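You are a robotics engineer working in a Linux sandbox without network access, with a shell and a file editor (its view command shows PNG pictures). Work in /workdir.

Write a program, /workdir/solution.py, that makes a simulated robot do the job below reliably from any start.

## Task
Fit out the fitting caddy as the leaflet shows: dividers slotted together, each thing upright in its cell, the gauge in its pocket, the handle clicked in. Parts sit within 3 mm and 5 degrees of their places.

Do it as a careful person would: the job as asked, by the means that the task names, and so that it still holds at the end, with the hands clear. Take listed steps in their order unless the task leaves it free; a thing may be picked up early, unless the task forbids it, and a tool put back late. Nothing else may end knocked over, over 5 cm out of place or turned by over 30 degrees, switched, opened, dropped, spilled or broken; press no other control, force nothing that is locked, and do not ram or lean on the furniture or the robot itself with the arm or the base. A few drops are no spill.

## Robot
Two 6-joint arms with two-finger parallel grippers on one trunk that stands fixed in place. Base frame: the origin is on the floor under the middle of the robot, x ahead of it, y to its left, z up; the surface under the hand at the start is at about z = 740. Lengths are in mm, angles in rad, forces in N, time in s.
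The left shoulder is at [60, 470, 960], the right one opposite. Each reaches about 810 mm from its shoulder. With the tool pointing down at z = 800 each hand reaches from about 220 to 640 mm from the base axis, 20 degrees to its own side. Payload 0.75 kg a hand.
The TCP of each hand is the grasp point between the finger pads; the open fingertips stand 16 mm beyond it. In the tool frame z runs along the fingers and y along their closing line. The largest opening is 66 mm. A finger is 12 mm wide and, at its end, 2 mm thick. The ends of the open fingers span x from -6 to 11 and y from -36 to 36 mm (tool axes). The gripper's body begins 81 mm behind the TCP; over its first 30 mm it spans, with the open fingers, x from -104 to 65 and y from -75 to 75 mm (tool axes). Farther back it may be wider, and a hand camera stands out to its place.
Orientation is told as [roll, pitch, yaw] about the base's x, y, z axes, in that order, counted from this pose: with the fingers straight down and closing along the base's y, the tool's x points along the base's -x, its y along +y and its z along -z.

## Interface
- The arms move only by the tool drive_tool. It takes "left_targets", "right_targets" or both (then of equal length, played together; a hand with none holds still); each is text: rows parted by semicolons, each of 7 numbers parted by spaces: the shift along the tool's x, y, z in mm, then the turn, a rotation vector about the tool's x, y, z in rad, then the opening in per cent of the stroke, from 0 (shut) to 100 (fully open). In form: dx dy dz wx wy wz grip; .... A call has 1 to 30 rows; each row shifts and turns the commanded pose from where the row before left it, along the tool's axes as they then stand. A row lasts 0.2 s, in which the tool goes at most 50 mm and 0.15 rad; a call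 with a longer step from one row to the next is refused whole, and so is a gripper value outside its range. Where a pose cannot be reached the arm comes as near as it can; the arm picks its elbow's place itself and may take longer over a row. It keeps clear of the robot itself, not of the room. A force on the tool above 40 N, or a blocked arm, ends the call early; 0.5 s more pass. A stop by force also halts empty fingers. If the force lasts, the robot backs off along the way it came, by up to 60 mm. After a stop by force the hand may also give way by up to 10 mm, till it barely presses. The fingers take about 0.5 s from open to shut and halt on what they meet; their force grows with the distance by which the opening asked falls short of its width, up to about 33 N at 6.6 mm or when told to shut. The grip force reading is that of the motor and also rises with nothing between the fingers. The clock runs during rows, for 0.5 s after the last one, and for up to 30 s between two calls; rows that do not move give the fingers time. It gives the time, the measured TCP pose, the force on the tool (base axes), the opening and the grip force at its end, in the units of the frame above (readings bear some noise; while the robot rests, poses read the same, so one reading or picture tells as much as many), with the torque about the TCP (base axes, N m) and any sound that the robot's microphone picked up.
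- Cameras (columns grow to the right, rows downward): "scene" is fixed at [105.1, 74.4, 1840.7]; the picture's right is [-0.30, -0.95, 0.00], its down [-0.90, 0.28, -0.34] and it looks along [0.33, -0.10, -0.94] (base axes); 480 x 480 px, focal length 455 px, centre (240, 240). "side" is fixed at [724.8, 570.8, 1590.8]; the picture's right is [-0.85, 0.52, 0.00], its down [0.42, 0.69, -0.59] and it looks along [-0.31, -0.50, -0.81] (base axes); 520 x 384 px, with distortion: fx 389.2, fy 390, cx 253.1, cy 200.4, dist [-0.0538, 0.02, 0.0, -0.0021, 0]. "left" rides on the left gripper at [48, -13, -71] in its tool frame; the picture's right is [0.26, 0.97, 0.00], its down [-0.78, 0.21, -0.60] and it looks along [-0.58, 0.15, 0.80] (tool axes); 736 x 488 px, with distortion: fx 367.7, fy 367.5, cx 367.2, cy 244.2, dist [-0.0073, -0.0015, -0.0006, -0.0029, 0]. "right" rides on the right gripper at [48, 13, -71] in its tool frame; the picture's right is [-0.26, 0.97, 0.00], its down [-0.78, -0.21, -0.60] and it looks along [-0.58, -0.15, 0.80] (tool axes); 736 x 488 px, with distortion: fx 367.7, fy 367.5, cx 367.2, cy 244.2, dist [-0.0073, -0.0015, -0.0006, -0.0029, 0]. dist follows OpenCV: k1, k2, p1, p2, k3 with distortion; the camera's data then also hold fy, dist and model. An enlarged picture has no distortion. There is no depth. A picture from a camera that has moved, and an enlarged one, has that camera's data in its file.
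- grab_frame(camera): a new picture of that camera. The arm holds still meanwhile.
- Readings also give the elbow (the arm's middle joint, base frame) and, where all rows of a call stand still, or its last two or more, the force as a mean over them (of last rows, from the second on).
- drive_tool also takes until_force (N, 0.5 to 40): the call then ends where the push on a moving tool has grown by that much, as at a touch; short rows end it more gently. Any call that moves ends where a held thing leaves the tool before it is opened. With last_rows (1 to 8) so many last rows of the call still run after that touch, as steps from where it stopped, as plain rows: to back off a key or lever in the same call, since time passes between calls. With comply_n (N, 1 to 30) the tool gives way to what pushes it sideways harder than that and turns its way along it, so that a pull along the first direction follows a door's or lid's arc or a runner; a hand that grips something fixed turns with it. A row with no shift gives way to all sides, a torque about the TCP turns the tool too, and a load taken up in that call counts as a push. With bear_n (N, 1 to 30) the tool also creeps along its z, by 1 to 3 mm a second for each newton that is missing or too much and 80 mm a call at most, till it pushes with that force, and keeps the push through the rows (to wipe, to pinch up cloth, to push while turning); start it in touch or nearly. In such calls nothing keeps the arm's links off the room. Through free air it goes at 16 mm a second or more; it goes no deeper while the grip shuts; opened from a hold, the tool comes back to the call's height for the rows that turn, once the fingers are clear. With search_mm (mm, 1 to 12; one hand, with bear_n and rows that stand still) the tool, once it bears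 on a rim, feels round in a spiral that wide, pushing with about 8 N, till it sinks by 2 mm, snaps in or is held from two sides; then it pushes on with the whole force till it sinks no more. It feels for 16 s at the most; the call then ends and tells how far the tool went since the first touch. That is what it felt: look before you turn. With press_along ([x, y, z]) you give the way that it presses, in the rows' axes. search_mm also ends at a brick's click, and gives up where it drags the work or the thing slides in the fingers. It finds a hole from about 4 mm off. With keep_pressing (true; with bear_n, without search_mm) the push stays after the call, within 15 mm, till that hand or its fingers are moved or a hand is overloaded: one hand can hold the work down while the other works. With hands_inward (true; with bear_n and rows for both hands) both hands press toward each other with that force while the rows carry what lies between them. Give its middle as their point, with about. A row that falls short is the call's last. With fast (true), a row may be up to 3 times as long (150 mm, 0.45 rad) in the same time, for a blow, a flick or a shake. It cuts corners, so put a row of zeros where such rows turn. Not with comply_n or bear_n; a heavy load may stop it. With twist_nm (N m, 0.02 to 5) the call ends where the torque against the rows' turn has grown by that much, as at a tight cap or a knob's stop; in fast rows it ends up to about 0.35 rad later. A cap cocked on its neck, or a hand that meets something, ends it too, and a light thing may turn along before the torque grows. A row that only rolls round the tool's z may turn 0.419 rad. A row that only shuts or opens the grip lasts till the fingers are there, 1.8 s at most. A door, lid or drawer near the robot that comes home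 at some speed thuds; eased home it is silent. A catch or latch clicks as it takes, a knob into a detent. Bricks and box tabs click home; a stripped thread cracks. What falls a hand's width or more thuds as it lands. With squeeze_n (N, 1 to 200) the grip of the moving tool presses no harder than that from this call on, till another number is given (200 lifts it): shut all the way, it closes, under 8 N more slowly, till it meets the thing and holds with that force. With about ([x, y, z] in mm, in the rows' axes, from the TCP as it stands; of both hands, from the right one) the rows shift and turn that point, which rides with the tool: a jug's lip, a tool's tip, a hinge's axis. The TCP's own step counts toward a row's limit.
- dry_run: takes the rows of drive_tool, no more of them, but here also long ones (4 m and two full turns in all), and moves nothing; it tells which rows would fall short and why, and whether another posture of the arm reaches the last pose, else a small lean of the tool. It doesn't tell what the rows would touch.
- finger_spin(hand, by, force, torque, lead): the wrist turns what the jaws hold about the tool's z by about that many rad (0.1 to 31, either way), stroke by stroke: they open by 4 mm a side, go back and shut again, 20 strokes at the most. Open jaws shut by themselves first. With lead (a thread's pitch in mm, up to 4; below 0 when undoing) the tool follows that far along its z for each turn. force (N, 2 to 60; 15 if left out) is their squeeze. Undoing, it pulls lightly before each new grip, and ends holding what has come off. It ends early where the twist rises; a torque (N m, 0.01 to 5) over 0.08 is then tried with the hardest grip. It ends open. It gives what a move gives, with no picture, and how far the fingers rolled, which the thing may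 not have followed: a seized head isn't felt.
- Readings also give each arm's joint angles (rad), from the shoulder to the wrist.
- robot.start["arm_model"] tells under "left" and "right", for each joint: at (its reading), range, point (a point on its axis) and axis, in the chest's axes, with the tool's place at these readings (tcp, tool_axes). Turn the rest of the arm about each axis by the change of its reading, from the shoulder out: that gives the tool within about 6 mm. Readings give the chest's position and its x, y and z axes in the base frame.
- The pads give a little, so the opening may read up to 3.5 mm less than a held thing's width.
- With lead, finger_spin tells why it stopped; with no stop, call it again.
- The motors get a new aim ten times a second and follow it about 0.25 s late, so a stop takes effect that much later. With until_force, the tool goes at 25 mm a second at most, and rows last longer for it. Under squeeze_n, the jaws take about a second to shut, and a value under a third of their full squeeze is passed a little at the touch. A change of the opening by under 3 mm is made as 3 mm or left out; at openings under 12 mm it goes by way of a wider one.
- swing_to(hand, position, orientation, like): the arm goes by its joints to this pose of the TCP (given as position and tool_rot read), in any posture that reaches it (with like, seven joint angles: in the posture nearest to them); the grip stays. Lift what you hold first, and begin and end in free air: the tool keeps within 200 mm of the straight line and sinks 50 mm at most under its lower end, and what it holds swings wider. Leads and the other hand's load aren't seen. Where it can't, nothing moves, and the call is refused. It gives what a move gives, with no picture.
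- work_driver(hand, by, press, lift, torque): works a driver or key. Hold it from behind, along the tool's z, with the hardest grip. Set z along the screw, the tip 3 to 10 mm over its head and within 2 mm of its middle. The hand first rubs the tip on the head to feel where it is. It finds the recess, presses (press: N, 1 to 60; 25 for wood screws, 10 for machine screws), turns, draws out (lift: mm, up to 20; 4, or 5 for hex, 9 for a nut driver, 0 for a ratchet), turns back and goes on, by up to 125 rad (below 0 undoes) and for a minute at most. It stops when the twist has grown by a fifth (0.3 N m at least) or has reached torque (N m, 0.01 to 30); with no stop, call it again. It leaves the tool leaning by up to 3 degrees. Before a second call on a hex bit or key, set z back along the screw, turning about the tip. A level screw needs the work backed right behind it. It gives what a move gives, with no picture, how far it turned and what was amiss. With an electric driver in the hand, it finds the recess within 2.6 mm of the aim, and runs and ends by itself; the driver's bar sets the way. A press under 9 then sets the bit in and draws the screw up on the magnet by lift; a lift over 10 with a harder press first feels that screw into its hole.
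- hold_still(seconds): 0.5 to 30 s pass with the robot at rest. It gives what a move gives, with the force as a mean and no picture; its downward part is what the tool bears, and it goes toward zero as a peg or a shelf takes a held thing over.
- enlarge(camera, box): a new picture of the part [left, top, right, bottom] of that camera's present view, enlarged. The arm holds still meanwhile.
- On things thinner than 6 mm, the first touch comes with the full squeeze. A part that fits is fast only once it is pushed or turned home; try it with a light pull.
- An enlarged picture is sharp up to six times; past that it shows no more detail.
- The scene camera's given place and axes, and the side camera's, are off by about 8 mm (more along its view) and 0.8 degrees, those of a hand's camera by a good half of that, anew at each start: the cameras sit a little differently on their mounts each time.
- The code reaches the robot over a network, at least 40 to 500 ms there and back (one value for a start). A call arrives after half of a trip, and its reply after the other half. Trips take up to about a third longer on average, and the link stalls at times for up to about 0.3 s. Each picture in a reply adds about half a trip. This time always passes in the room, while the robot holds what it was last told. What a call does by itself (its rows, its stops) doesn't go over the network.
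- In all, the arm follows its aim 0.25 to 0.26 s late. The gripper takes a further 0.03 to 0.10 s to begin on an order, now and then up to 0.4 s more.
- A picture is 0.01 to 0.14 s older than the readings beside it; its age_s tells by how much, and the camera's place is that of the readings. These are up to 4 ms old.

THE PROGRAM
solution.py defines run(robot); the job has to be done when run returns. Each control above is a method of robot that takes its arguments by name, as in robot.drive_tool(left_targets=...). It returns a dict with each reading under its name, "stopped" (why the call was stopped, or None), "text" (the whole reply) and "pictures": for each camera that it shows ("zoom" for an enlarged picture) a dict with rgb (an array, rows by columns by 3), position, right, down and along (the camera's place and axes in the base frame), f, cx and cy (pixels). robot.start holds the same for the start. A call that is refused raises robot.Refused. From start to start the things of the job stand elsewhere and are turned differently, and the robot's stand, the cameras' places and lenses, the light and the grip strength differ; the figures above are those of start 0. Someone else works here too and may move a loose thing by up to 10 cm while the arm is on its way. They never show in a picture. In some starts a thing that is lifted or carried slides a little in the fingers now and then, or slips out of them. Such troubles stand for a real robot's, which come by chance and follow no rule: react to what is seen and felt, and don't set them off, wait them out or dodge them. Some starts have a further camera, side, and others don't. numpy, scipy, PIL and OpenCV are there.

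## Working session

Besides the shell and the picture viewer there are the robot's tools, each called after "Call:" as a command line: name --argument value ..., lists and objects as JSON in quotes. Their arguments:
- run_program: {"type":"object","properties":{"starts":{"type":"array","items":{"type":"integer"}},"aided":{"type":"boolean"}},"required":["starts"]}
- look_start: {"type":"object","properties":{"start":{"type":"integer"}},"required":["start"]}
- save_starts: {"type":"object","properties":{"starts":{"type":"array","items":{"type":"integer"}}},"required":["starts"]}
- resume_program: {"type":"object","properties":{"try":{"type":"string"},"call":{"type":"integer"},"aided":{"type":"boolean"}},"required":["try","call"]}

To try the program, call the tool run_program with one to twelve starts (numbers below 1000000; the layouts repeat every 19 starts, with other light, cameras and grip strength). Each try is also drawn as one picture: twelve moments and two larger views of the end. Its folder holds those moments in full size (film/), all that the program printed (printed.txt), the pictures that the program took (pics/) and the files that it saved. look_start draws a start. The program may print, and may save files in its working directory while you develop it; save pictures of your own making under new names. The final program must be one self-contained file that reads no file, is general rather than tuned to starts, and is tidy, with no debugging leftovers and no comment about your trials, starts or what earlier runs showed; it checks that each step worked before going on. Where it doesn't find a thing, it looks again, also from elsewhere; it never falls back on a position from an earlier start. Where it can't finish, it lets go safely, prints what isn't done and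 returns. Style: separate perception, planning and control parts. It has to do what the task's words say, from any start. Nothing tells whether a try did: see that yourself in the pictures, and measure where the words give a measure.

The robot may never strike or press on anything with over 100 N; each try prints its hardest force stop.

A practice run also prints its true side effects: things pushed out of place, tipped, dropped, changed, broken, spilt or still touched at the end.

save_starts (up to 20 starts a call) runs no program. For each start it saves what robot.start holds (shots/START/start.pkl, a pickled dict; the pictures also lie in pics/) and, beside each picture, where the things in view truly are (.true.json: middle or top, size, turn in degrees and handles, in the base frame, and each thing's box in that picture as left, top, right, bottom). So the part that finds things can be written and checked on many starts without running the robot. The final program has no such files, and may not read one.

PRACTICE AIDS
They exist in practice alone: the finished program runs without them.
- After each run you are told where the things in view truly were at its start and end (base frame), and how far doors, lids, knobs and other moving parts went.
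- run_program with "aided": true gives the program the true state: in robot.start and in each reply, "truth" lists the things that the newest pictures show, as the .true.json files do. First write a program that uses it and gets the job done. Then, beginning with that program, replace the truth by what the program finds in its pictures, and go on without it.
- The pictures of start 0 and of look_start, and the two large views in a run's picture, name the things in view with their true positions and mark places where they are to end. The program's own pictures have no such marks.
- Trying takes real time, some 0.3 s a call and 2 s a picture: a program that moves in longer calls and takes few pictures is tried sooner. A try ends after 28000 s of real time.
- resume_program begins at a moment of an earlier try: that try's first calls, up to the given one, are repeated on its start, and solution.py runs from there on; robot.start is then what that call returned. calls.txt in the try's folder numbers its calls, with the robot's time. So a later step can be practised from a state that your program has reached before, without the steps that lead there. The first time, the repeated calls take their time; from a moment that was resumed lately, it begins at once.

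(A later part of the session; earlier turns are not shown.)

```bash
cd /workdir; cat lib/fit.py lib/find.py
```

```text
from parts import *

# ======================================================================================
# Perception 1: cameras, and fitting the parts' edges to pictures.
# ======================================================================================


def features(rgb):
    """Log brightness and two log colour ratios: their steps don't depend on exposure or cast."""
    logs = np.log(np.asarray(rgb, np.float32) + 14)
    return logs @ np.array([[0.3, 1, 0], [0.5, -1, 1], [0.2, 0, -1]], np.float32)


TABLE_LOOK = features(COLOURS['table'])


def looks(materials, normals, glare=0.0):
    """The features expected of these faces: the light comes from above, and may glare."""
    up = np.maximum(normals[:, 2:], 0)
    rgb = np.reshape([COLOURS[m] for m in materials], (-1, 3))
    return features(rgb + glare * up * (240 - rgb)) + 0.35 * (up - 1) * X


def camera_pose(picture):
    axes = np.array([picture['right'], picture['down'], picture['along']], float).T
    return pose(nearest_rotation(axes), picture['position'])


class View(Frame):
    """A picture with its lens; it rides on the camera's frame (axes: right, down, along)."""

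    def __init__(self, picture, camera=None):
        super().__init__(camera.T if camera else camera_pose(picture), camera)
        self.rgb = np.ascontiguousarray(picture['rgb'], np.uint8)
        self.size = np.array(self.rgb.shape[1::-1])
        self.focal = np.array([picture['f'], picture.get('fy', picture['f'])])
        self.middle = np.array([picture['cx'], picture['cy']]) - 0.5
        self.dist = np.array(picture.get('dist', np.zeros(5)), float)
        self.image = features(cv2.GaussianBlur(self.rgb.astype(np.float32), (0, 0), 0.7))
        self.hidden = np.zeros(self.rgb.shape[:2], np.uint8)    # where the robot is in the way
        self.added = None

    def project(self, points):
        local = apply(inv(self.T), points)
        x, y = (np.clip(local[..., i] / np.maximum(local[..., 2], 1e-3), -2.5, 2.5) for i in (0, 1))
        k1, k2, p1, p2, k3 = self.dist
        r = x * x + y * y
        gain = 1 + r * (k1 + r * (k2 + r * k3))
        bent = np.stack([x * gain + 2 * p1 * x * y + p2 * (r + 2 * x * x),
                         y * gain + 2 * p2 * x * y + p1 * (r + 2 * y * y)], -1)
        return bent * self.focal + self.middle

    def rays(self, pixels):
        flat = (np.reshape(pixels, (-1, 1, 2)) - self.middle) / self.focal
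        if self.dist.any():
            flat = cv2.undistortPoints(flat, np.eye(3), self.dist)
        return unit(np.c_[flat[:, 0], np.ones(len(flat))]) @ self.T[:3, :3].T

    def at_height(self, pixels, height):
        rays = self.rays(pixels)
        return self.p + rays * (height - self.p[2]) / np.minimum(rays[:, 2:], -1e-3)

    def shows(self, pixels, margin=3):
        inside = ((pixels > margin) & (pixels < self.size - 1 - margin)).all(-1)
        x, y = (np.clip(pixels[..., i], 0, self.size[i] - 1).astype(int) for i in (0, 1))
        return inside & (self.hidden[y, x] == 0)

    def faces(self, body):
        """Whether any of the body may lie within the picture."""
        x, y, z = apply(inv(self.T) @ body.T, body.centre)
        low, high = -self.middle / self.focal, (self.size - self.middle) / self.focal
        beyond = np.r_[(low * z - [x, y]) / np.hypot(1, low), ([x, y] - high * z) / np.hypot(1, high)]
        return beyond.max() < body.radius

    def tint(self):
        """What light and exposure add to the features, judged by the table top."""
        if self.added is None:
            pixels = np.stack(np.meshgrid(*(np.arange(4, n - 4, 9) for n in self.size)), -1).reshape(-1, 2)
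            x, y, _ = self.at_height(pixels, TABLE).T
            excess = self.image[pixels[:, 1], pixels[:, 0]] - TABLE_LOOK
            likely = self.shows(pixels) & (norm(excess[:, 1:], axis=1) < 0.22) & (excess[:, 0] > -0.9)
            weight = likely * np.where((abs(x - 450) < 200) & (abs(y) < 600), 1, 0.05) + 1e-6
            self.added = np.quantile(excess, 0.5, axis=0, weights=weight, method='inverted_cdf')
        return self.added

    def hide(self, bodies, margin):
        """Mask what these bodies cover, and `margin` pixels around it."""
        cell = 6
        cols, rows = (np.arange(cell / 2, n + cell / 2, cell) for n in self.size)
        rays = self.rays(np.stack(np.meshgrid(cols, rows), -1))
        covered = np.isfinite(cast(bodies, self.p, rays)[0]).reshape(len(rows), -1).astype(np.uint8)
        covered = covered.repeat(cell, 0).repeat(cell, 1)[:self.size[1], :self.size[0]]
        self.hidden |= cv2.dilate(covered, np.ones((2 * int(margin) + 1,) * 2, np.uint8))


class Edges:
    """Points on the edges of a body that a view should show, with the colour step expected
    across each; `bodies` are all that may hide it or lie behind it."""

    def __init__(self, view, body, bodies, spacing=7.0):
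        self.view, self.body = view, body
        eye = apply(inv(body.T), view.p)
        ends = apply(body.T, np.concatenate([s.segments(eye) for s in body.solids]))
        along = ends[:, 1] - ends[:, 0]
        lengths = norm(np.diff(view.project(ends), axis=1)[:, 0], axis=1)
        counts = np.clip(np.round(lengths / spacing), lengths > 0.7, 120).astype(int)
        line = np.repeat(np.arange(len(ends)), counts)
        part = (np.arange(len(line)) - (np.cumsum(counts) - counts)[line] + 0.5) / counts[line]
        points = ends[line, 0] + along[line] * part[:, None]
        pixels, distance = view.project(points), norm(points - view.p, axis=1)
        keep = np.flatnonzero(view.shows(pixels) & ((points - view.p) @ view.T[:3, 2] > 15))
        keep = keep[cast(bodies, view.p, unit(points[keep] - view.p))[0] > distance[keep] - 0.3]
        self.count = len(keep)
        if not self.count:
            return
        line, points, pixels = line[keep], points[keep], pixels[keep]
        normal = unit(view.project(points + 0.1 * unit(along[line])) - pixels) @ [[0, 1], [-1, 0]]
        (d0, n0, m0, _), (d1, n1, m1, _) = (cast(bodies, view.p, view.rays(pixels + side * normal))
                                            for side in (-1.3, 1.3))
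        gap = abs(np.minimum(d0, 1e4) - np.minimum(d1, 1e4))
        plain = m0 == m1
        use = (~plain | ((n0 * n1).sum(1) < 0.6) | (gap > 12)) & (m0 != 'robot') & (m1 != 'robot')
        self.count = use.sum()
        self.line, self.part = line[use], part[keep][use]
        self.local = apply(inv(body.T), points[use])
        self.pixels, self.normal, self.plain = pixels[use], normal[use], plain[use]
        self.sides = m0[use], m1[use]
        self.step = looks(m1[use], n1[use]) - looks(m0[use], n0[use])
        self.weight = np.where(self.plain, 0.4, 1.0) * np.minimum(1, 1.5 * lengths / counts.clip(1) / spacing)[self.line]

    def offsets(self):
        """How far each point has moved along its normal since it was laid out, in pixels."""
        return ((self.view.project(apply(self.body.T, self.local)) - self.pixels) * self.normal).sum(1)

    def slopes(self, frame):
        """Pixels along the normal per twist of a frame that carries the view or the body."""
        sign = (frame in self.body.chain()) - (frame in self.view.chain())
        points = apply(self.body.T, self.local)
        moved = self.view.project(points + 0.05 * np.eye(3)[:, None]) - self.view.project(points)
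        g = (moved * self.normal).sum(2).T / 0.05 * sign
        return np.c_[g, np.cross(points - frame.p, g)]

    def search(self, reach):
        """Find the likeliest few edges in the picture along each normal, within `reach` pixels."""
        places = np.arange(-int(reach) - 3, int(reach) + 4, dtype=float)
        grid = self.pixels[:, None] + places[:, None] * self.normal[:, None]
        tangent = (self.normal @ [[0, 1], [-1, 0]])[:, None]
        profile = sum(cv2.remap(self.view.image, (grid + k * tangent).astype(np.float32), None, cv2.INTER_LINEAR,
                                borderMode=cv2.BORDER_REPLICATE) for k in (-1.6, 0, 1.6)) / 3
        sharp = norm((profile[:, 2:] - profile[:, :-2]) * [1, 0.6, 0.6], axis=2)
        before, here, after = sharp[:, 1:-3], sharp[:, 2:-2], sharp[:, 3:-1]
        step = (profile[:, 6:] + profile[:, 5:-1] - profile[:, 1:-5] - profile[:, :-6]) / 2
        expected = self.step[:, None]
        slack = np.c_[0.45 + 0.4 * abs(self.step[:, :1]), 0.12 + 0.4 * norm(self.step[:, 1:], axis=1)[:, None] * [1, 1]]
        likeness = np.exp(-0.5 * (((step - 0.85 * expected) / slack[:, None]) ** 2).sum(2))
        alike = (step * expected * [1, 3, 3]).sum(2) >= -0.02
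        merit = here ** 2 / (here ** 2 + 0.05 ** 2) * (0.1 + 0.9 * likeness) * np.where(alike, 1, 0.4)
        merit *= (here >= before) & (here > after) & self.view.shows(grid[:, 3:-3])
        fine = places[3:-3] + 0.5 * (after - before) / np.maximum(2 * here - before - after, 1e-6)
        best = np.argsort(-merit, axis=1)[:, :2 + int(reach) // 8]
        self.found, self.merit = np.take_along_axis(fine, best, 1), np.take_along_axis(merit, best, 1)

    def match(self, offsets, blur):
        """For offsets (..., points): the misfit to the best edge nearby, and how good that is."""
        misfit = self.found - offsets[..., None]
        merit = self.merit * np.exp(-0.5 * (misfit / blur) ** 2)
        best = merit.argmax(-1)[..., None]
        return np.take_along_axis(misfit, best, -1)[..., 0], np.take_along_axis(merit, best, -1)[..., 0] * self.weight

    def score(self, offsets, blur):
        """Summed merit for each row of offsets, by table."""
        cell = blur / 3
        half = int((abs(self.found[self.merit > 0]).max(initial=1) + 3 * blur) / cell)
        table = self.match(np.arange(-half, half + 1)[:, None] * cell + np.zeros(self.count), blur)[1]
        return table[np.clip(offsets / cell + half + 0.5, 0, 2 * half).astype(int), np.arange(self.count)].sum(1)


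class Fit:
    """Moves the `free` views and bodies ({frame: spread}) until the edges of the `targets`
    lie on those in the views."""

    STIFFNESS = 0.35        # what one well matched edge point counts against the prior

    def __init__(self, views, targets, bodies, free):
        self.views, self.targets, self.bodies, self.free = views, targets, bodies, free
        self.prior = {frame: (frame.T, frame.local @ inv(frame.T)) for frame in free}
        bounds = np.cumsum([0] + [S.shape[1] for S in free.values()])
        self.columns = {frame: slice(a, b) for frame, a, b in zip(free, bounds, bounds[1:])}
        self.state = np.zeros(bounds[-1])
        self.information = np.eye(bounds[-1])
        self.edges = []

    def lay_out(self, views, targets, spacing):
        edges = (Edges(view, body, self.bodies, spacing) for view in views for body in targets if view.faces(body))
        self.edges = [e for e in edges if e.count > 2]

    def slopes(self, edges):
        J = np.zeros((edges.count, len(self.state)))
        for frame in edges.view.chain() + edges.body.chain():
            if frame in self.free:
                J[:, self.columns[frame]] = edges.slopes(frame) @ self.free[frame]
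        return J

    def adopt(self, state):
        self.state = state
        for frame, S in self.free.items():
            T, to_parent = self.prior[frame]
            frame.set_local(to_parent @ nudged(T, S @ state[self.columns[frame]]))

    def undo(self):
        self.adopt(0 * self.state)

    def explore(self, frames=None, views=None, targets=None, width=1.0):
        """Search widely for some of the frames, by some of the edges: a population of poses is
        narrowed down on ever sharper edges."""
        self.lay_out(views or self.views, targets or self.targets, 11.0)
        if not self.edges:
            return self
        active = np.r_[tuple(self.columns[frame] for frame in frames or self.free)]
        slopes, origin = [self.slopes(e)[:, active] for e in self.edges], -self.state[active]
        for e, J in zip(self.edges, slopes):
            e.search(min(3 * width * np.percentile(norm(J, axis=1), 90) + 4, 110))
        J = np.vstack(slopes)
        gram, eye = J.T @ J / len(J), np.eye(len(active))
        random = np.random.default_rng(0)
        crowd = np.vstack([0 * origin, 1.3 * width * random.normal(size=(1500, len(eye)))])
        blur = max(width * np.sqrt(np.trace(gram)) / 3, 1.5)
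        while True:
            crowd = self.climb(self.best(crowd, origin, slopes, blur, 20, gram), origin, slopes, blur)
            if blur <= 1.5:
                break
            jitter = np.linalg.cholesky(np.linalg.inv(eye / width ** 2 * 2 + gram / blur ** 2 * 2))
            crowd = np.vstack([crowd, crowd.repeat(30, 0) + random.normal(size=(30 * len(crowd), len(eye))) @ jitter.T])
            blur = max(blur / 2, 1.5)
        state = self.state.copy()
        state[active] += self.best(crowd, origin, slopes, blur, 1, gram)[0]
        self.adopt(state)
        return self

    def best(self, crowd, origin, slopes, blur, count, gram):
        """The highest scoring poses that differ from one another in the picture."""
        score = sum(e.score(crowd @ J.T, blur) for e, J in zip(self.edges, slopes))
        score = self.STIFFNESS * score - 0.5 * ((crowd - origin) ** 2).sum(1)
        crowd, chosen = crowd[np.argsort(-score)], []
        while len(crowd) and len(chosen) < count:
            chosen.append(crowd[0])
            apart = crowd - crowd[0]
            crowd = crowd[((apart @ gram) * apart).sum(1) > (0.7 * blur) ** 2]
        return np.array(chosen)

    def climb(self, crowd, origin, slopes, blur, rounds=4):
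        J = np.vstack(slopes)
        for _ in range(rounds):
            misfit, merit = np.concatenate([e.match(crowd @ S.T, blur) for e, S in zip(self.edges, slopes)], 2)
            weighted = J.T * (merit * self.STIFFNESS / blur ** 2)[:, None]
            information = weighted @ J + np.eye(J.shape[1])
            pull = weighted @ misfit[..., None] - (crowd - origin)[..., None]
            crowd = crowd + np.linalg.solve(information, pull)[..., 0]
        if J.shape[1] == len(self.state):
            self.information = information[0]
        return crowd

    def refine(self, blurs=(2.0, 1.1)):
        for blur in blurs:
            self.lay_out(self.views, self.targets, 7.0)
            if not self.edges:
                break
            for e in self.edges:
                e.search(3 * blur + 2)
            slopes = [self.slopes(e) for e in self.edges]
            self.adopt(self.state + self.climb(0 * self.state[None], -self.state, slopes, blur, 6)[0])
        return self

    def support(self, body=None, view=None):
        """Of the edges that should show: the share that was found, and their weight."""
        chosen = [e for e in self.edges if body in (None, e.body) and view in (None, e.view)]
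        total = sum(e.weight.sum() for e in chosen)
        return sum(e.match(e.offsets(), 1.3)[1].sum() for e in chosen) / max(total, 1e-6), total

    def doubt(self, frame):
        """Covariance of the frame's twist."""
        S, columns = self.free[frame], self.columns[frame]
        return S @ np.linalg.inv(self.information)[columns, columns] @ S.T
from fit import *

# ======================================================================================
# Perception 2: finding a part anywhere on the table.
# ======================================================================================

AREA = np.array([[190.0, -680.0], [900.0, 660.0]])      # where the table may be
FLAT = [0, 1, 5]                                        # the twists of a thing that stays on it


def colour_match(view, bodies, scene):
    """How well the colours on the bodies' visible faces agree with the picture (0 to 1), and
    the share of their faces that is in sight."""
    centres = np.concatenate([apply(b.T, b.centres) for b in bodies])
    reach = np.concatenate([b.radii for b in bodies]) * view.focal[0] / norm(centres - view.p, axis=1)
    pixels = view.project(centres)
    low, high = (pixels - reach[:, None]).min(0), (pixels + reach[:, None]).max(0)
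    grid = low + np.random.default_rng(0).random((900 if bodies[0].radius < 60 else 4000, 2)) * (high - low)
    rays = view.rays(grid)
    depth, normal, material, _ = cast(bodies, view.p, rays)
    on = np.flatnonzero(np.isfinite(depth) & (material != 'print'))
    seen = on[view.shows(grid[on], 0) & (cast(scene, view.p, rays[on])[0] > depth[on] - 0.5)]
    if len(seen) < 12:
        return 0.0, 0.0
    found = view.image[grid[seen, 1].astype(int), grid[seen, 0].astype(int)] - view.tint()
    matches = []
    for glare in (0, 0.15, 0.35):
        expected = looks(material[seen], normal[seen], glare)
        error, vivid = found - expected, norm(expected[:, 1:] - TABLE_LOOK[1:], axis=1)
        misfit = (error[:, 0] / (0.55 - 0.3 * normal[seen, 2].clip(0))) ** 2 + (norm(error[:, 1:], axis=1) / (0.09 + 0.25 * vivid)) ** 2
        matches.append(np.exp(-0.5 * misfit).mean() * (1 - glare / 2))
    return max(matches), len(seen) / len(on)


def top_view(views, height, cell, known=()):
    """The views' features on a level grid (rows along x, columns along y); later views win."""
    coarse = (np.arange(a + 3.5 * cell, b, 8 * cell) for a, b in AREA.T)
    grid = np.stack(np.meshgrid(*coarse, [height], indexing='ij'), -1)[:, :, 0]
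    plan = np.zeros((8 * grid.shape[0], 8 * grid.shape[1], 3), np.float32) + TABLE_LOOK
    for view in views:
        pixels = np.where((grid - view.p) @ view.T[:3, 2:3] > 20, view.project(grid), -1e5)
        pixels = cv2.resize(pixels.astype(np.float32), None, fx=8, fy=8)
        seen = cv2.remap(1 - view.hidden, pixels, None, cv2.INTER_NEAREST)[..., None] > 0
        np.copyto(plan, cv2.remap(view.image - view.tint(), pixels, None, cv2.INTER_LINEAR, borderMode=cv2.BORDER_REPLICATE), where=seen)
    for body in known:
        corners = apply(body.T, np.concatenate([s.segments(1e4 * X)[:, 0] for s in body.solids]))
        outline = views[0].at_height(views[0].project(corners), height)[:, :2]
        hull = cv2.convexHull(((outline - AREA[0]) / cell)[:, ::-1].round().astype(np.int32))
        cv2.fillConvexPoly(plan, hull, TABLE_LOOK.tolist())
    return plan


def candidates(bodies, views, known, rest, count):
    """Poses for bodies[0] (the others ride on it) where the table looks most like it from above.
    `rest` is its pose when it rests at the origin."""
    root, kept = bodies[0], bodies[0].local
    root.T = rest
    half = max(norm(apply(b.T, b.centre)[:2]) + b.radius for b in bodies) + 8
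    cell = 1.3 if half < 70 else 4.0
    span = cell * np.arange(-int(half / cell), int(half / cell) + 1)
    eye = 1e5 * Z
    rays = unit(np.stack(np.meshgrid(span, span, [0], indexing='ij'), -1).reshape(-1, 3) - eye)
    depth, normal, material, _ = cast(bodies, eye, rays)
    root.local = kept
    solid = np.isfinite(depth)
    height = np.median(eye[2] + (depth * rays[:, 2])[solid])
    pattern = looks(material, normal).astype(np.float32).reshape(len(span), -1, 3)
    pattern = np.log(cv2.GaussianBlur(np.exp(2 * pattern), (0, 0), 0.8)) / 2
    plan = top_view(views, TABLE + height, cell, known)
    mask = cv2.dilate(solid.reshape(len(span), -1).astype(np.float32), cv2.getStructuringElement(cv2.MORPH_ELLIPSE, (7, 7)))
    period = root.period if tilt_of(rest) < 0.1 else 2 * np.pi
    yaws = np.arange(0, max(period, 0.01), min(4.5 * cell / half, 0.3))
    scores = 0
    for share, detail in ((0.4, False), (0.6, True)) if half < 70 else ((1.0, False),):
        a, b = ((layer - (cv2.GaussianBlur(layer, (0, 0), 2.2) if detail else TABLE_LOOK)) * np.float32([1, 2, 2])
                for layer in (plan, pattern))
        a = np.pad(a, [[len(span) // 2] * 2] * 2 + [[0, 0]])
        energy, layers = (a * a).sum(2), []
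        for yaw in yaws:
            spin = cv2.getRotationMatrix2D((len(span) // 2,) * 2, yaw / DEG, 1)
            turned, within = (cv2.warpAffine(c, spin, mask.shape) for c in (b * mask[..., None], mask))
            layers.append(2 * cv2.matchTemplate(a, turned, cv2.TM_CCORR)
                          / (cv2.matchTemplate(energy, within, cv2.TM_CCORR) + (turned ** 2).sum()))
        scores += share * np.array(layers)
    best, which = np.max(scores, 0), np.argmax(scores, 0)
    found = []
    for _ in range(count):
        i, j = np.unravel_index(best.argmax(), best.shape)
        found.append((best[i, j], upright(*(AREA[0] + cell * np.array([i, j])), TABLE, yaws[which[i, j]]) @ rest))
        cv2.circle(best, (int(j), int(i)), int(0.6 * half / cell), -1, -1)
    return found


def sharpest(views, point, count=1):
    """The views that show the point largest and well inside their frames."""
    def worth(view):
        pixel, scale = view.project(point), view.focal[0] / norm(point - view.p)
        return scale * view.shows(pixel) * np.clip(np.minimum(pixel, view.size - pixel).min() / (40 * scale), 0, 1) ** 2
    return sorted(views, key=worth, reverse=True)[:count]


def credit(fit, bodies, unseen=0.0, least_sight=0.2):
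    """How sure it is (0 to 1) that the fitted bodies are where they now stand; `unseen` if
    too little of them is in sight."""
    support = np.array([fit.support(body) for body in bodies])
    colour, sight = np.array([colour_match(view, bodies, fit.bodies) for view in fit.views]).T
    if support[:, 1].sum() < 8 or sight.max() < least_sight:
        return unseen
    return np.sqrt(np.average(support[:, 0], weights=support[:, 1]) * np.average(colour, weights=sight))


def search(bodies, views, known, rests=(np.eye(4),), count=5):
    """Put bodies[0] where it fits the views best, and tell the credit of that."""
    root, trials = bodies[0], [(0.0, bodies[0].T)]
    for rest in rests:
        starts = [T for score, T in candidates(bodies, views, known, rest, count) if score > 0.3]
        if root.period > np.pi:
            starts = [T @ upright(0, 0, 0, half_turn) for T in starts[:2] for half_turn in (0, np.pi)]
        for T in starts:
            root.T = T
            chosen = sharpest(views, apply(T, root.centre), 1 + (root.radius > 60))
            freedom = spread(4 + root.radius / 30, 8 if root.radius < 60 else 2.5)[:, FLAT]
            fit = Fit(chosen, bodies, bodies + known, {root: freedom}).explore().refine()
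            trials.append((credit(fit, bodies), root.T))
    best, root.T = max(trials, key=lambda trial: trial[0])
    return best
```

```bash
cd /workdir; cat lib/kin.py lib/arm.py
```

```text
from find import *

# ======================================================================================
# Models of an arm: its kinematics, the lag of its soft joints, and where its hand truly is.
# ======================================================================================

JOINTS = [0, 1, 3, 4, 5, 6]             # the readings that belong to the six joints
WAIST, SHOULDER, ELBOW, FOREARM, WRIST, ROLL = range(6)


class Kinematics:
    """A waist, two links in an upright plane, and a wrist whose three axes meet."""

    UPPER, FORE, HAND = np.array([59.5, 0, 300]), 300.0, 199.7

    def __init__(self, model, chest):
        self.shoulder = np.add(model['point'][1], chest) * Z + np.multiply(model['point'][0], X + Y)
        self.sense = np.sign(model['axis'][0][2])
        self.limits = np.array(model['range'])[JOINTS]

    def links(self, q):
        """The tool's pose, and a point on each joint's axis with its direction."""
        R, axes = np.eye(3), []
        for angle, axis in zip(q, (self.sense * Z, Y, Y, self.sense * Z, Y, self.sense * Z)):
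            axes.append(R @ axis)
            R = R @ turn(axis * angle)
            if len(axes) == 2:
                elbow = self.shoulder + R @ self.UPPER
        wrist = elbow + self.FORE * self.sense * axes[FOREARM]
        points = [self.shoulder, self.shoulder, elbow, wrist, wrist, wrist]
        return pose(R, wrist + self.HAND * R[:, 2]), np.array(points), np.array(axes)

    def forward(self, q):
        return self.links(q)[0]

    def jacobian(self, q):
        T, points, axes = self.links(q)
        return np.vstack([np.cross(axes, T[:3, 3] - points).T, axes.T])

    def inverse(self, T):
        """The joints for this pose with the elbow up; a pose too far off gets a straight arm."""
        x, y, z = T[:3, 3] - self.HAND * T[:3, 2] - self.shoulder
        upper, kink = norm(self.UPPER), np.arctan2(self.UPPER[0], self.UPPER[2])
        bend = np.arccos(np.clip((x * x + y * y + z * z - upper ** 2 - self.FORE ** 2) / (2 * upper * self.FORE), -1, 1))
        waist = np.arctan2(y, x)
        shoulder = np.arctan2(np.hypot(x, y), z) - np.arctan2(self.FORE * np.sin(bend), upper + self.FORE * np.cos(bend)) - kink
        M = turn(-Y * (shoulder + bend + kink)) @ turn(-Z * waist) @ T[:3, :3]
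        return np.array([self.sense * waist, shoulder, bend + kink, self.sense * np.arctan2(M[1, 2], M[0, 2]),
                         np.arccos(np.clip(M[2, 2], -1, 1)), self.sense * np.arctan2(M[2, 1], -M[2, 0])])

    def ease(self, q):
        """The least angle that is left to a joint's limit, a straight elbow or a straight wrist."""
        return min((q - self.limits[:, 0]).min(), (self.limits[:, 1] - q).min(), q[ELBOW] - 0.42, q[WRIST] - 0.12)

    def levers(self, q):
        """For each joint, the levers (m) of the elbow, the wrist and the tool under gravity."""
        T, points, axes = self.links(q)
        weights = np.array([points[ELBOW], points[WRIST], T[:3, 3]])
        levers = np.einsum('jwk,jk->jw', np.cross(weights - points[:, None], -Z), axes) / 1000
        levers[ELBOW:, 0] = 0
        return levers


class Friction:
    """How far each joint rests from its command: gravity pulls it down, and friction holds it
    back by a band whose width is learnt from the moves."""

    SAG = np.array([[0, 0, 0], [17.5, 20, 12.5], [0, 16.2, 10.8], [0, 0, 80], [0, 0, 45], [0, 0, 0]]) / 1000
    BAND = np.array([2.2, 3.5, 7.0, 3.5, 3.5, 3.2]) / 1000

    def __init__(self, kinematics):
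        self.kinematics = kinematics
        self.scale = np.ones(6)

    def sag_and_band(self, q):
        sag = (self.SAG * self.kinematics.levers(q)).sum(1)
        band = self.BAND + 0.58 * abs(sag) * (np.arange(6) == SHOULDER)
        return sag, band * self.scale

    def command(self, q, push):
        """The command that brings the joints to q, where `push` is the way each moves (-1 to 1)."""
        sag, band = self.sag_and_band(q)
        return q - sag + push * band

    def learn(self, q, push, reached):
        shortfall = (q - reached) * push / self.sag_and_band(q)[1]
        self.scale = np.clip(self.scale * (1 + 0.08 * shortfall.clip(-1, 1)), 0.5, 2.2)


class PoseError:
    """The twist from where the hand is read to where the cameras saw it: a Gaussian process
    over the joint angles, with offsets of the joints and of the tool as its trend."""

    OFFSETS = np.array([0.4, 0.6, 0.6, 1.5, 1.5, 1.5]) * DEG
    FIXED, LOCAL, NOISE = (np.repeat([mm, deg * DEG], 3) for mm, deg in ((6, 1.5), (2.5, 0.7), (1.0, 0.3)))

    def __init__(self, kinematics):
        self.kinematics = kinematics
        self.samples = []

    def trend(self, q):
        axes = np.kron(np.eye(2), self.kinematics.forward(q)[:3, :3])
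        return np.hstack([self.kinematics.jacobian(q) * self.OFFSETS, axes * self.FIXED, np.diag(self.FIXED)])

    def kernel(self, qs, trends, q, trend):
        near = np.exp(-0.5 * ((np.reshape(qs, (-1, 6)) - q) ** 2 @ [1, 1, 1, 0.4, 0.4, 0.2]) / 0.35 ** 2)
        return trends @ trend.T + np.kron(near[:, None], np.diag(self.LOCAL ** 2))

    def add(self, q, twist, doubt):
        """The newest sample is followed exactly, so that small moves after a look are true to it."""
        self.samples = [s for s in self.samples if norm(s[0] - q) > 0.1][-39:] + [(q, twist, doubt, self.trend(q))]
        self.qs, twists, doubts, trends = zip(*self.samples)
        self.trends = np.vstack(trends)
        K = np.hstack([self.kernel(self.qs, self.trends, q, trend) for q, trend in zip(self.qs, trends)])
        for i, doubt in enumerate(doubts):
            K[6 * i:6 * i + 6, 6 * i:6 * i + 6] += (doubt + np.diag(self.NOISE ** 2)) * (0.003 if i == len(doubts) - 1 else 1)
        self.inverse = np.linalg.inv(K)
        self.weights = self.inverse @ np.concatenate(twists)

    def predict(self, q):
        """The twist at these joint angles, and its covariance."""
        trend = self.trend(q)
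        prior = self.kernel([q], trend, q, trend) + np.diag((0.7 * self.NOISE) ** 2)
        if not self.samples:
            return np.zeros(6), prior
        k = self.kernel(self.qs, self.trends, q, trend)
        return k.T @ self.weights, prior - k.T @ self.inverse @ k
from kin import *

# ======================================================================================
# Control: moving an arm and its fingers.
# ======================================================================================

STROKE = 66.0


class Trouble(Exception):
    """A step did not go as planned."""


class Stopped(Trouble):
    """The robot ended a move early."""


class Link:
    """The robot, with its latest readings."""

    def __init__(self, robot):
        self.robot, self.reading = robot, robot.start

    def move(self, control, **arguments):
        try:
            self.reading = getattr(self.robot, control)(**arguments)
        except self.robot.Refused as refusal:
            raise Trouble(f'the robot refused a move: {refusal}') from refusal
        return self.reading['stopped']

    def picture(self, camera, box=None):
        if box is None:
            return self.robot.grab_frame(camera=camera)['pictures'][camera]
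        return self.robot.enlarge(camera=camera, box=box)['pictures']['zoom']


class Arm:
    """`read` is the tool's pose by the motors, `aim` its commanded pose, and `hand` stands where
    it is believed to be. Goals are given as joint angles."""

    def __init__(self, link, name):
        self.link, self.name, self.side = link, name, 1 if name == 'left' else -1
        self.kinematics = Kinematics(link.reading['arm_model'][name], link.reading['chest position'])
        self.friction, self.error = Friction(self.kinematics), PoseError(self.kinematics)
        self.hand = Body(f'{name} hand', hand_solids(STROKE, self.side))
        self.limbs = Body(f'{name} arm', self.hand.solids)
        self.refresh()
        self.camera = Frame(camera_pose(link.reading['pictures'][name]), self.hand)
        self.aim, self.aim_known = self.read, False
        self.opening, self.squeeze = STROKE, 200
        self.held = None

    def refresh(self):
        reading = self.link.reading
        R = Rotation.from_euler('xyz', reading[f'{self.name}_tool_rot']).as_matrix() @ DOWN
        self.read = pose(R, reading[f'{self.name}_position'])
        self.q = self.kinematics.inverse(self.read)
        self.gap, self.force = reading[f'{self.name}_finger_gap'], np.array(reading[f'{self.name}_ft_force'])
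        twist, self.doubt = self.error.predict(self.q)
        self.hand.T = nudged(self.read, twist)
        self.hand.set_solids(hand_solids(round(2 * self.gap) / 2, self.side))
        self.limbs.set_solids(self.limb_solids(self.q))

    def limb_solids(self, q):
        points = self.kinematics.links(q)[1]
        reach = 30 * unit(points[WRIST] - points[ELBOW])
        return [Round(points[SHOULDER] - 60 * Z, points[ELBOW] + 30 * Z, 65, 50, 'robot', drawn=False),
                Round(points[ELBOW] - 2 * reach, points[WRIST] + reach, 50, 42, 'robot', drawn=False)]

    def sighted(self, doubt):
        """Learn from where a picture has just put the hand."""
        self.error.add(self.q, twist_between(self.read, self.hand.T), doubt)
        self.doubt = self.error.predict(self.q)[1]

    def hand_at(self, q):
        return nudged(self.kinematics.forward(q), self.error.predict(q)[0])

    def joints_for(self, T):
        """The joint readings at which the hand truly is at T."""
        q = self.kinematics.inverse(T)
        for _ in range(3):
            q = self.kinematics.inverse(nudged(T, -self.error.predict(q)[0]))
        return q

    def swing(self, q):
        """Go by the joints, in free air; this also makes the commanded pose known."""
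        command = self.friction.command(q, 0)
        aim = self.kinematics.forward(command)
        angles = Rotation.from_matrix(aim[:3, :3] @ DOWN).as_euler('xyz')
        stopped = self.link.move('swing_to', hand=self.name, position=aim[:3, 3].tolist(),
                                 orientation=angles.tolist(), like=np.insert(command, 2, 0).tolist())
        self.aim_known = True
        self.arrive(aim, stopped)

    def arrive(self, aim, stopped):
        self.refresh()
        self.aim = self.read if stopped else aim
        if stopped:
            self.aim_known = False
            raise Stopped(f'the {self.name} arm was stopped: {stopped}')
        if self.held and not self.grips(self.held):
            raise Trouble(f'the {self.held.name} has left the fingers')

    def grips(self, part):
        """Whether the shut fingers stand as far apart as the part is wide."""
        return max(part.width - 6.5, 0.4 * part.width) < self.gap < part.width + 2.5

    def drive(self, commands, **options):
        """Send joint commands as rows, one to a row."""
        aims, last = [], self.aim
        for command in commands:
            twist = twist_between(last, self.kinematics.forward(command))
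            count = int(max(norm(twist[:3]) / 48, norm(twist[3:]) / 0.145)) + 1
            aims += [nudged(last, twist * (k + 1) / count) for k in range(count)]
            last = aims[-1]
        for first in range(0, len(aims), 30):
            chunk = aims[first:first + 30]
            steps = [inv(a) @ b for a, b in zip([self.aim] + chunk, chunk)]
            rows = [[*step[:3, 3], *rotvec(step[:3, :3]), 100 * self.opening / STROKE] for step in steps]
            text = '; '.join(' '.join(f'{value:.6f}' for value in row) for row in rows)
            self.arrive(chunk[-1], self.link.move('drive_tool', **{f'{self.name}_targets': text},
                                                  squeeze_n=self.squeeze, **options))

    def follow(self, path):
        """Go through joint angles. The commands lead by what friction will take, and take that up
        before the move begins, so that the joints start together."""
        path, anchor = np.array(path), self.q
        band = self.friction.sag_and_band(anchor)[1]
        push = np.clip((self.kinematics.inverse(self.aim) - self.friction.command(anchor, 0)) / band, -1, 1)
        ahead = path[min(2, len(path) - 1)] - anchor
        push = np.where(abs(ahead) > 0.003, np.sign(ahead), push)
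        commands = [self.friction.command(anchor, push)]
        for q in path:
            moved = abs(q - anchor) > 0.0015
            push, anchor = np.where(moved, np.sign(q - anchor), push), np.where(moved, q, anchor)
            commands.append(self.friction.command(anchor, push))
        self.drive(commands)
        if self.aim_known and len(path) > 4:
            steady = (path[-1] - path[len(path) // 2]) * push > 0.03
            self.friction.learn(anchor, push * steady, self.q)

    def run(self, legs):
        """Travel the legs of a route, which ends in free air."""
        for leg in legs:
            self.follow(leg[1:])
        if not self.aim_known:
            self.swing(legs[-1][-1] if legs else self.q)

    def trace(self, poses):
        """Take the hand through poses nearby, one to a row; tell how far it stays above the last."""
        start, end = self.q, self.joints_for(poses[-1])
        if norm(poses[-1][:3, 3] - self.hand.p) > 160 or self.kinematics.ease(end) < -0.15:
            raise Trouble(f'the {self.name} hand cannot go straight there')
        line = np.array([self.kinematics.inverse(T) for T in [self.hand.T, *poses]])
        self.follow((line + np.linspace(start - line[0], end - line[-1], len(line)))[1:])
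        return self.hand.p[2] - poses[-1][2, 3]

    def glide(self, T, step=6.0):
        return self.trace(between(self.hand.T, T, step))

    def lower(self, T, stride=14.0):
        """Go down to T by stages, and stop where the hand is held up; tell whether it got there."""
        start, twist = self.hand.T, twist_between(self.hand.T, T)
        count = int(abs(twist[2]) / stride) + 1
        return all(self.glide(nudged(start, twist * (k + 1) / count), 4.0) < 6 for k in range(count))

    def rise(self, height):
        self.glide(shift(0, 0, height) @ self.hand.T, 5.0)

    def settle(self, goal, points, tolerance, tries=5):
        """Rock the joints that stick off the goal, ever less, until the points (in the tool's frame)
        miss their places by less than the tolerance; heights count little."""
        T, J = self.kinematics.forward(goal), self.kinematics.jacobian(goal)
        effects = np.array([J[:3] - cross_matrix(T[:3, :3] @ p) @ J[3:] for p in points]) * [[1], [1], [0.3]]
        trim, fading = np.zeros(6), np.linspace(1, 0, 13) * (-1) ** np.arange(13)
        for _ in range(tries):
            miss = goal - self.q
            if norm(effects @ miss, axis=1).max() < tolerance:
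                break
            each = norm(effects, axis=1).max(0) * abs(miss)
            rocked = each > min(0.6 * tolerance, 0.7 * each.max())
            centre = self.friction.command(np.where(rocked, goal + trim, self.q), 0)
            swing = rocked * np.sign(miss) * (self.friction.sag_and_band(goal)[1] * 1.3 + 0.003)
            self.drive([centre + share * swing for share in fading])
            trim += 0.4 * rocked * (goal - self.q)
        return norm(effects @ (goal - self.q), axis=1).max()

    def set_opening(self, gap, squeeze=None):
        self.opening, self.squeeze = float(np.clip(gap, 0, STROKE)), squeeze or self.squeeze
        self.drive([self.kinematics.inverse(self.aim)] * 3)
```

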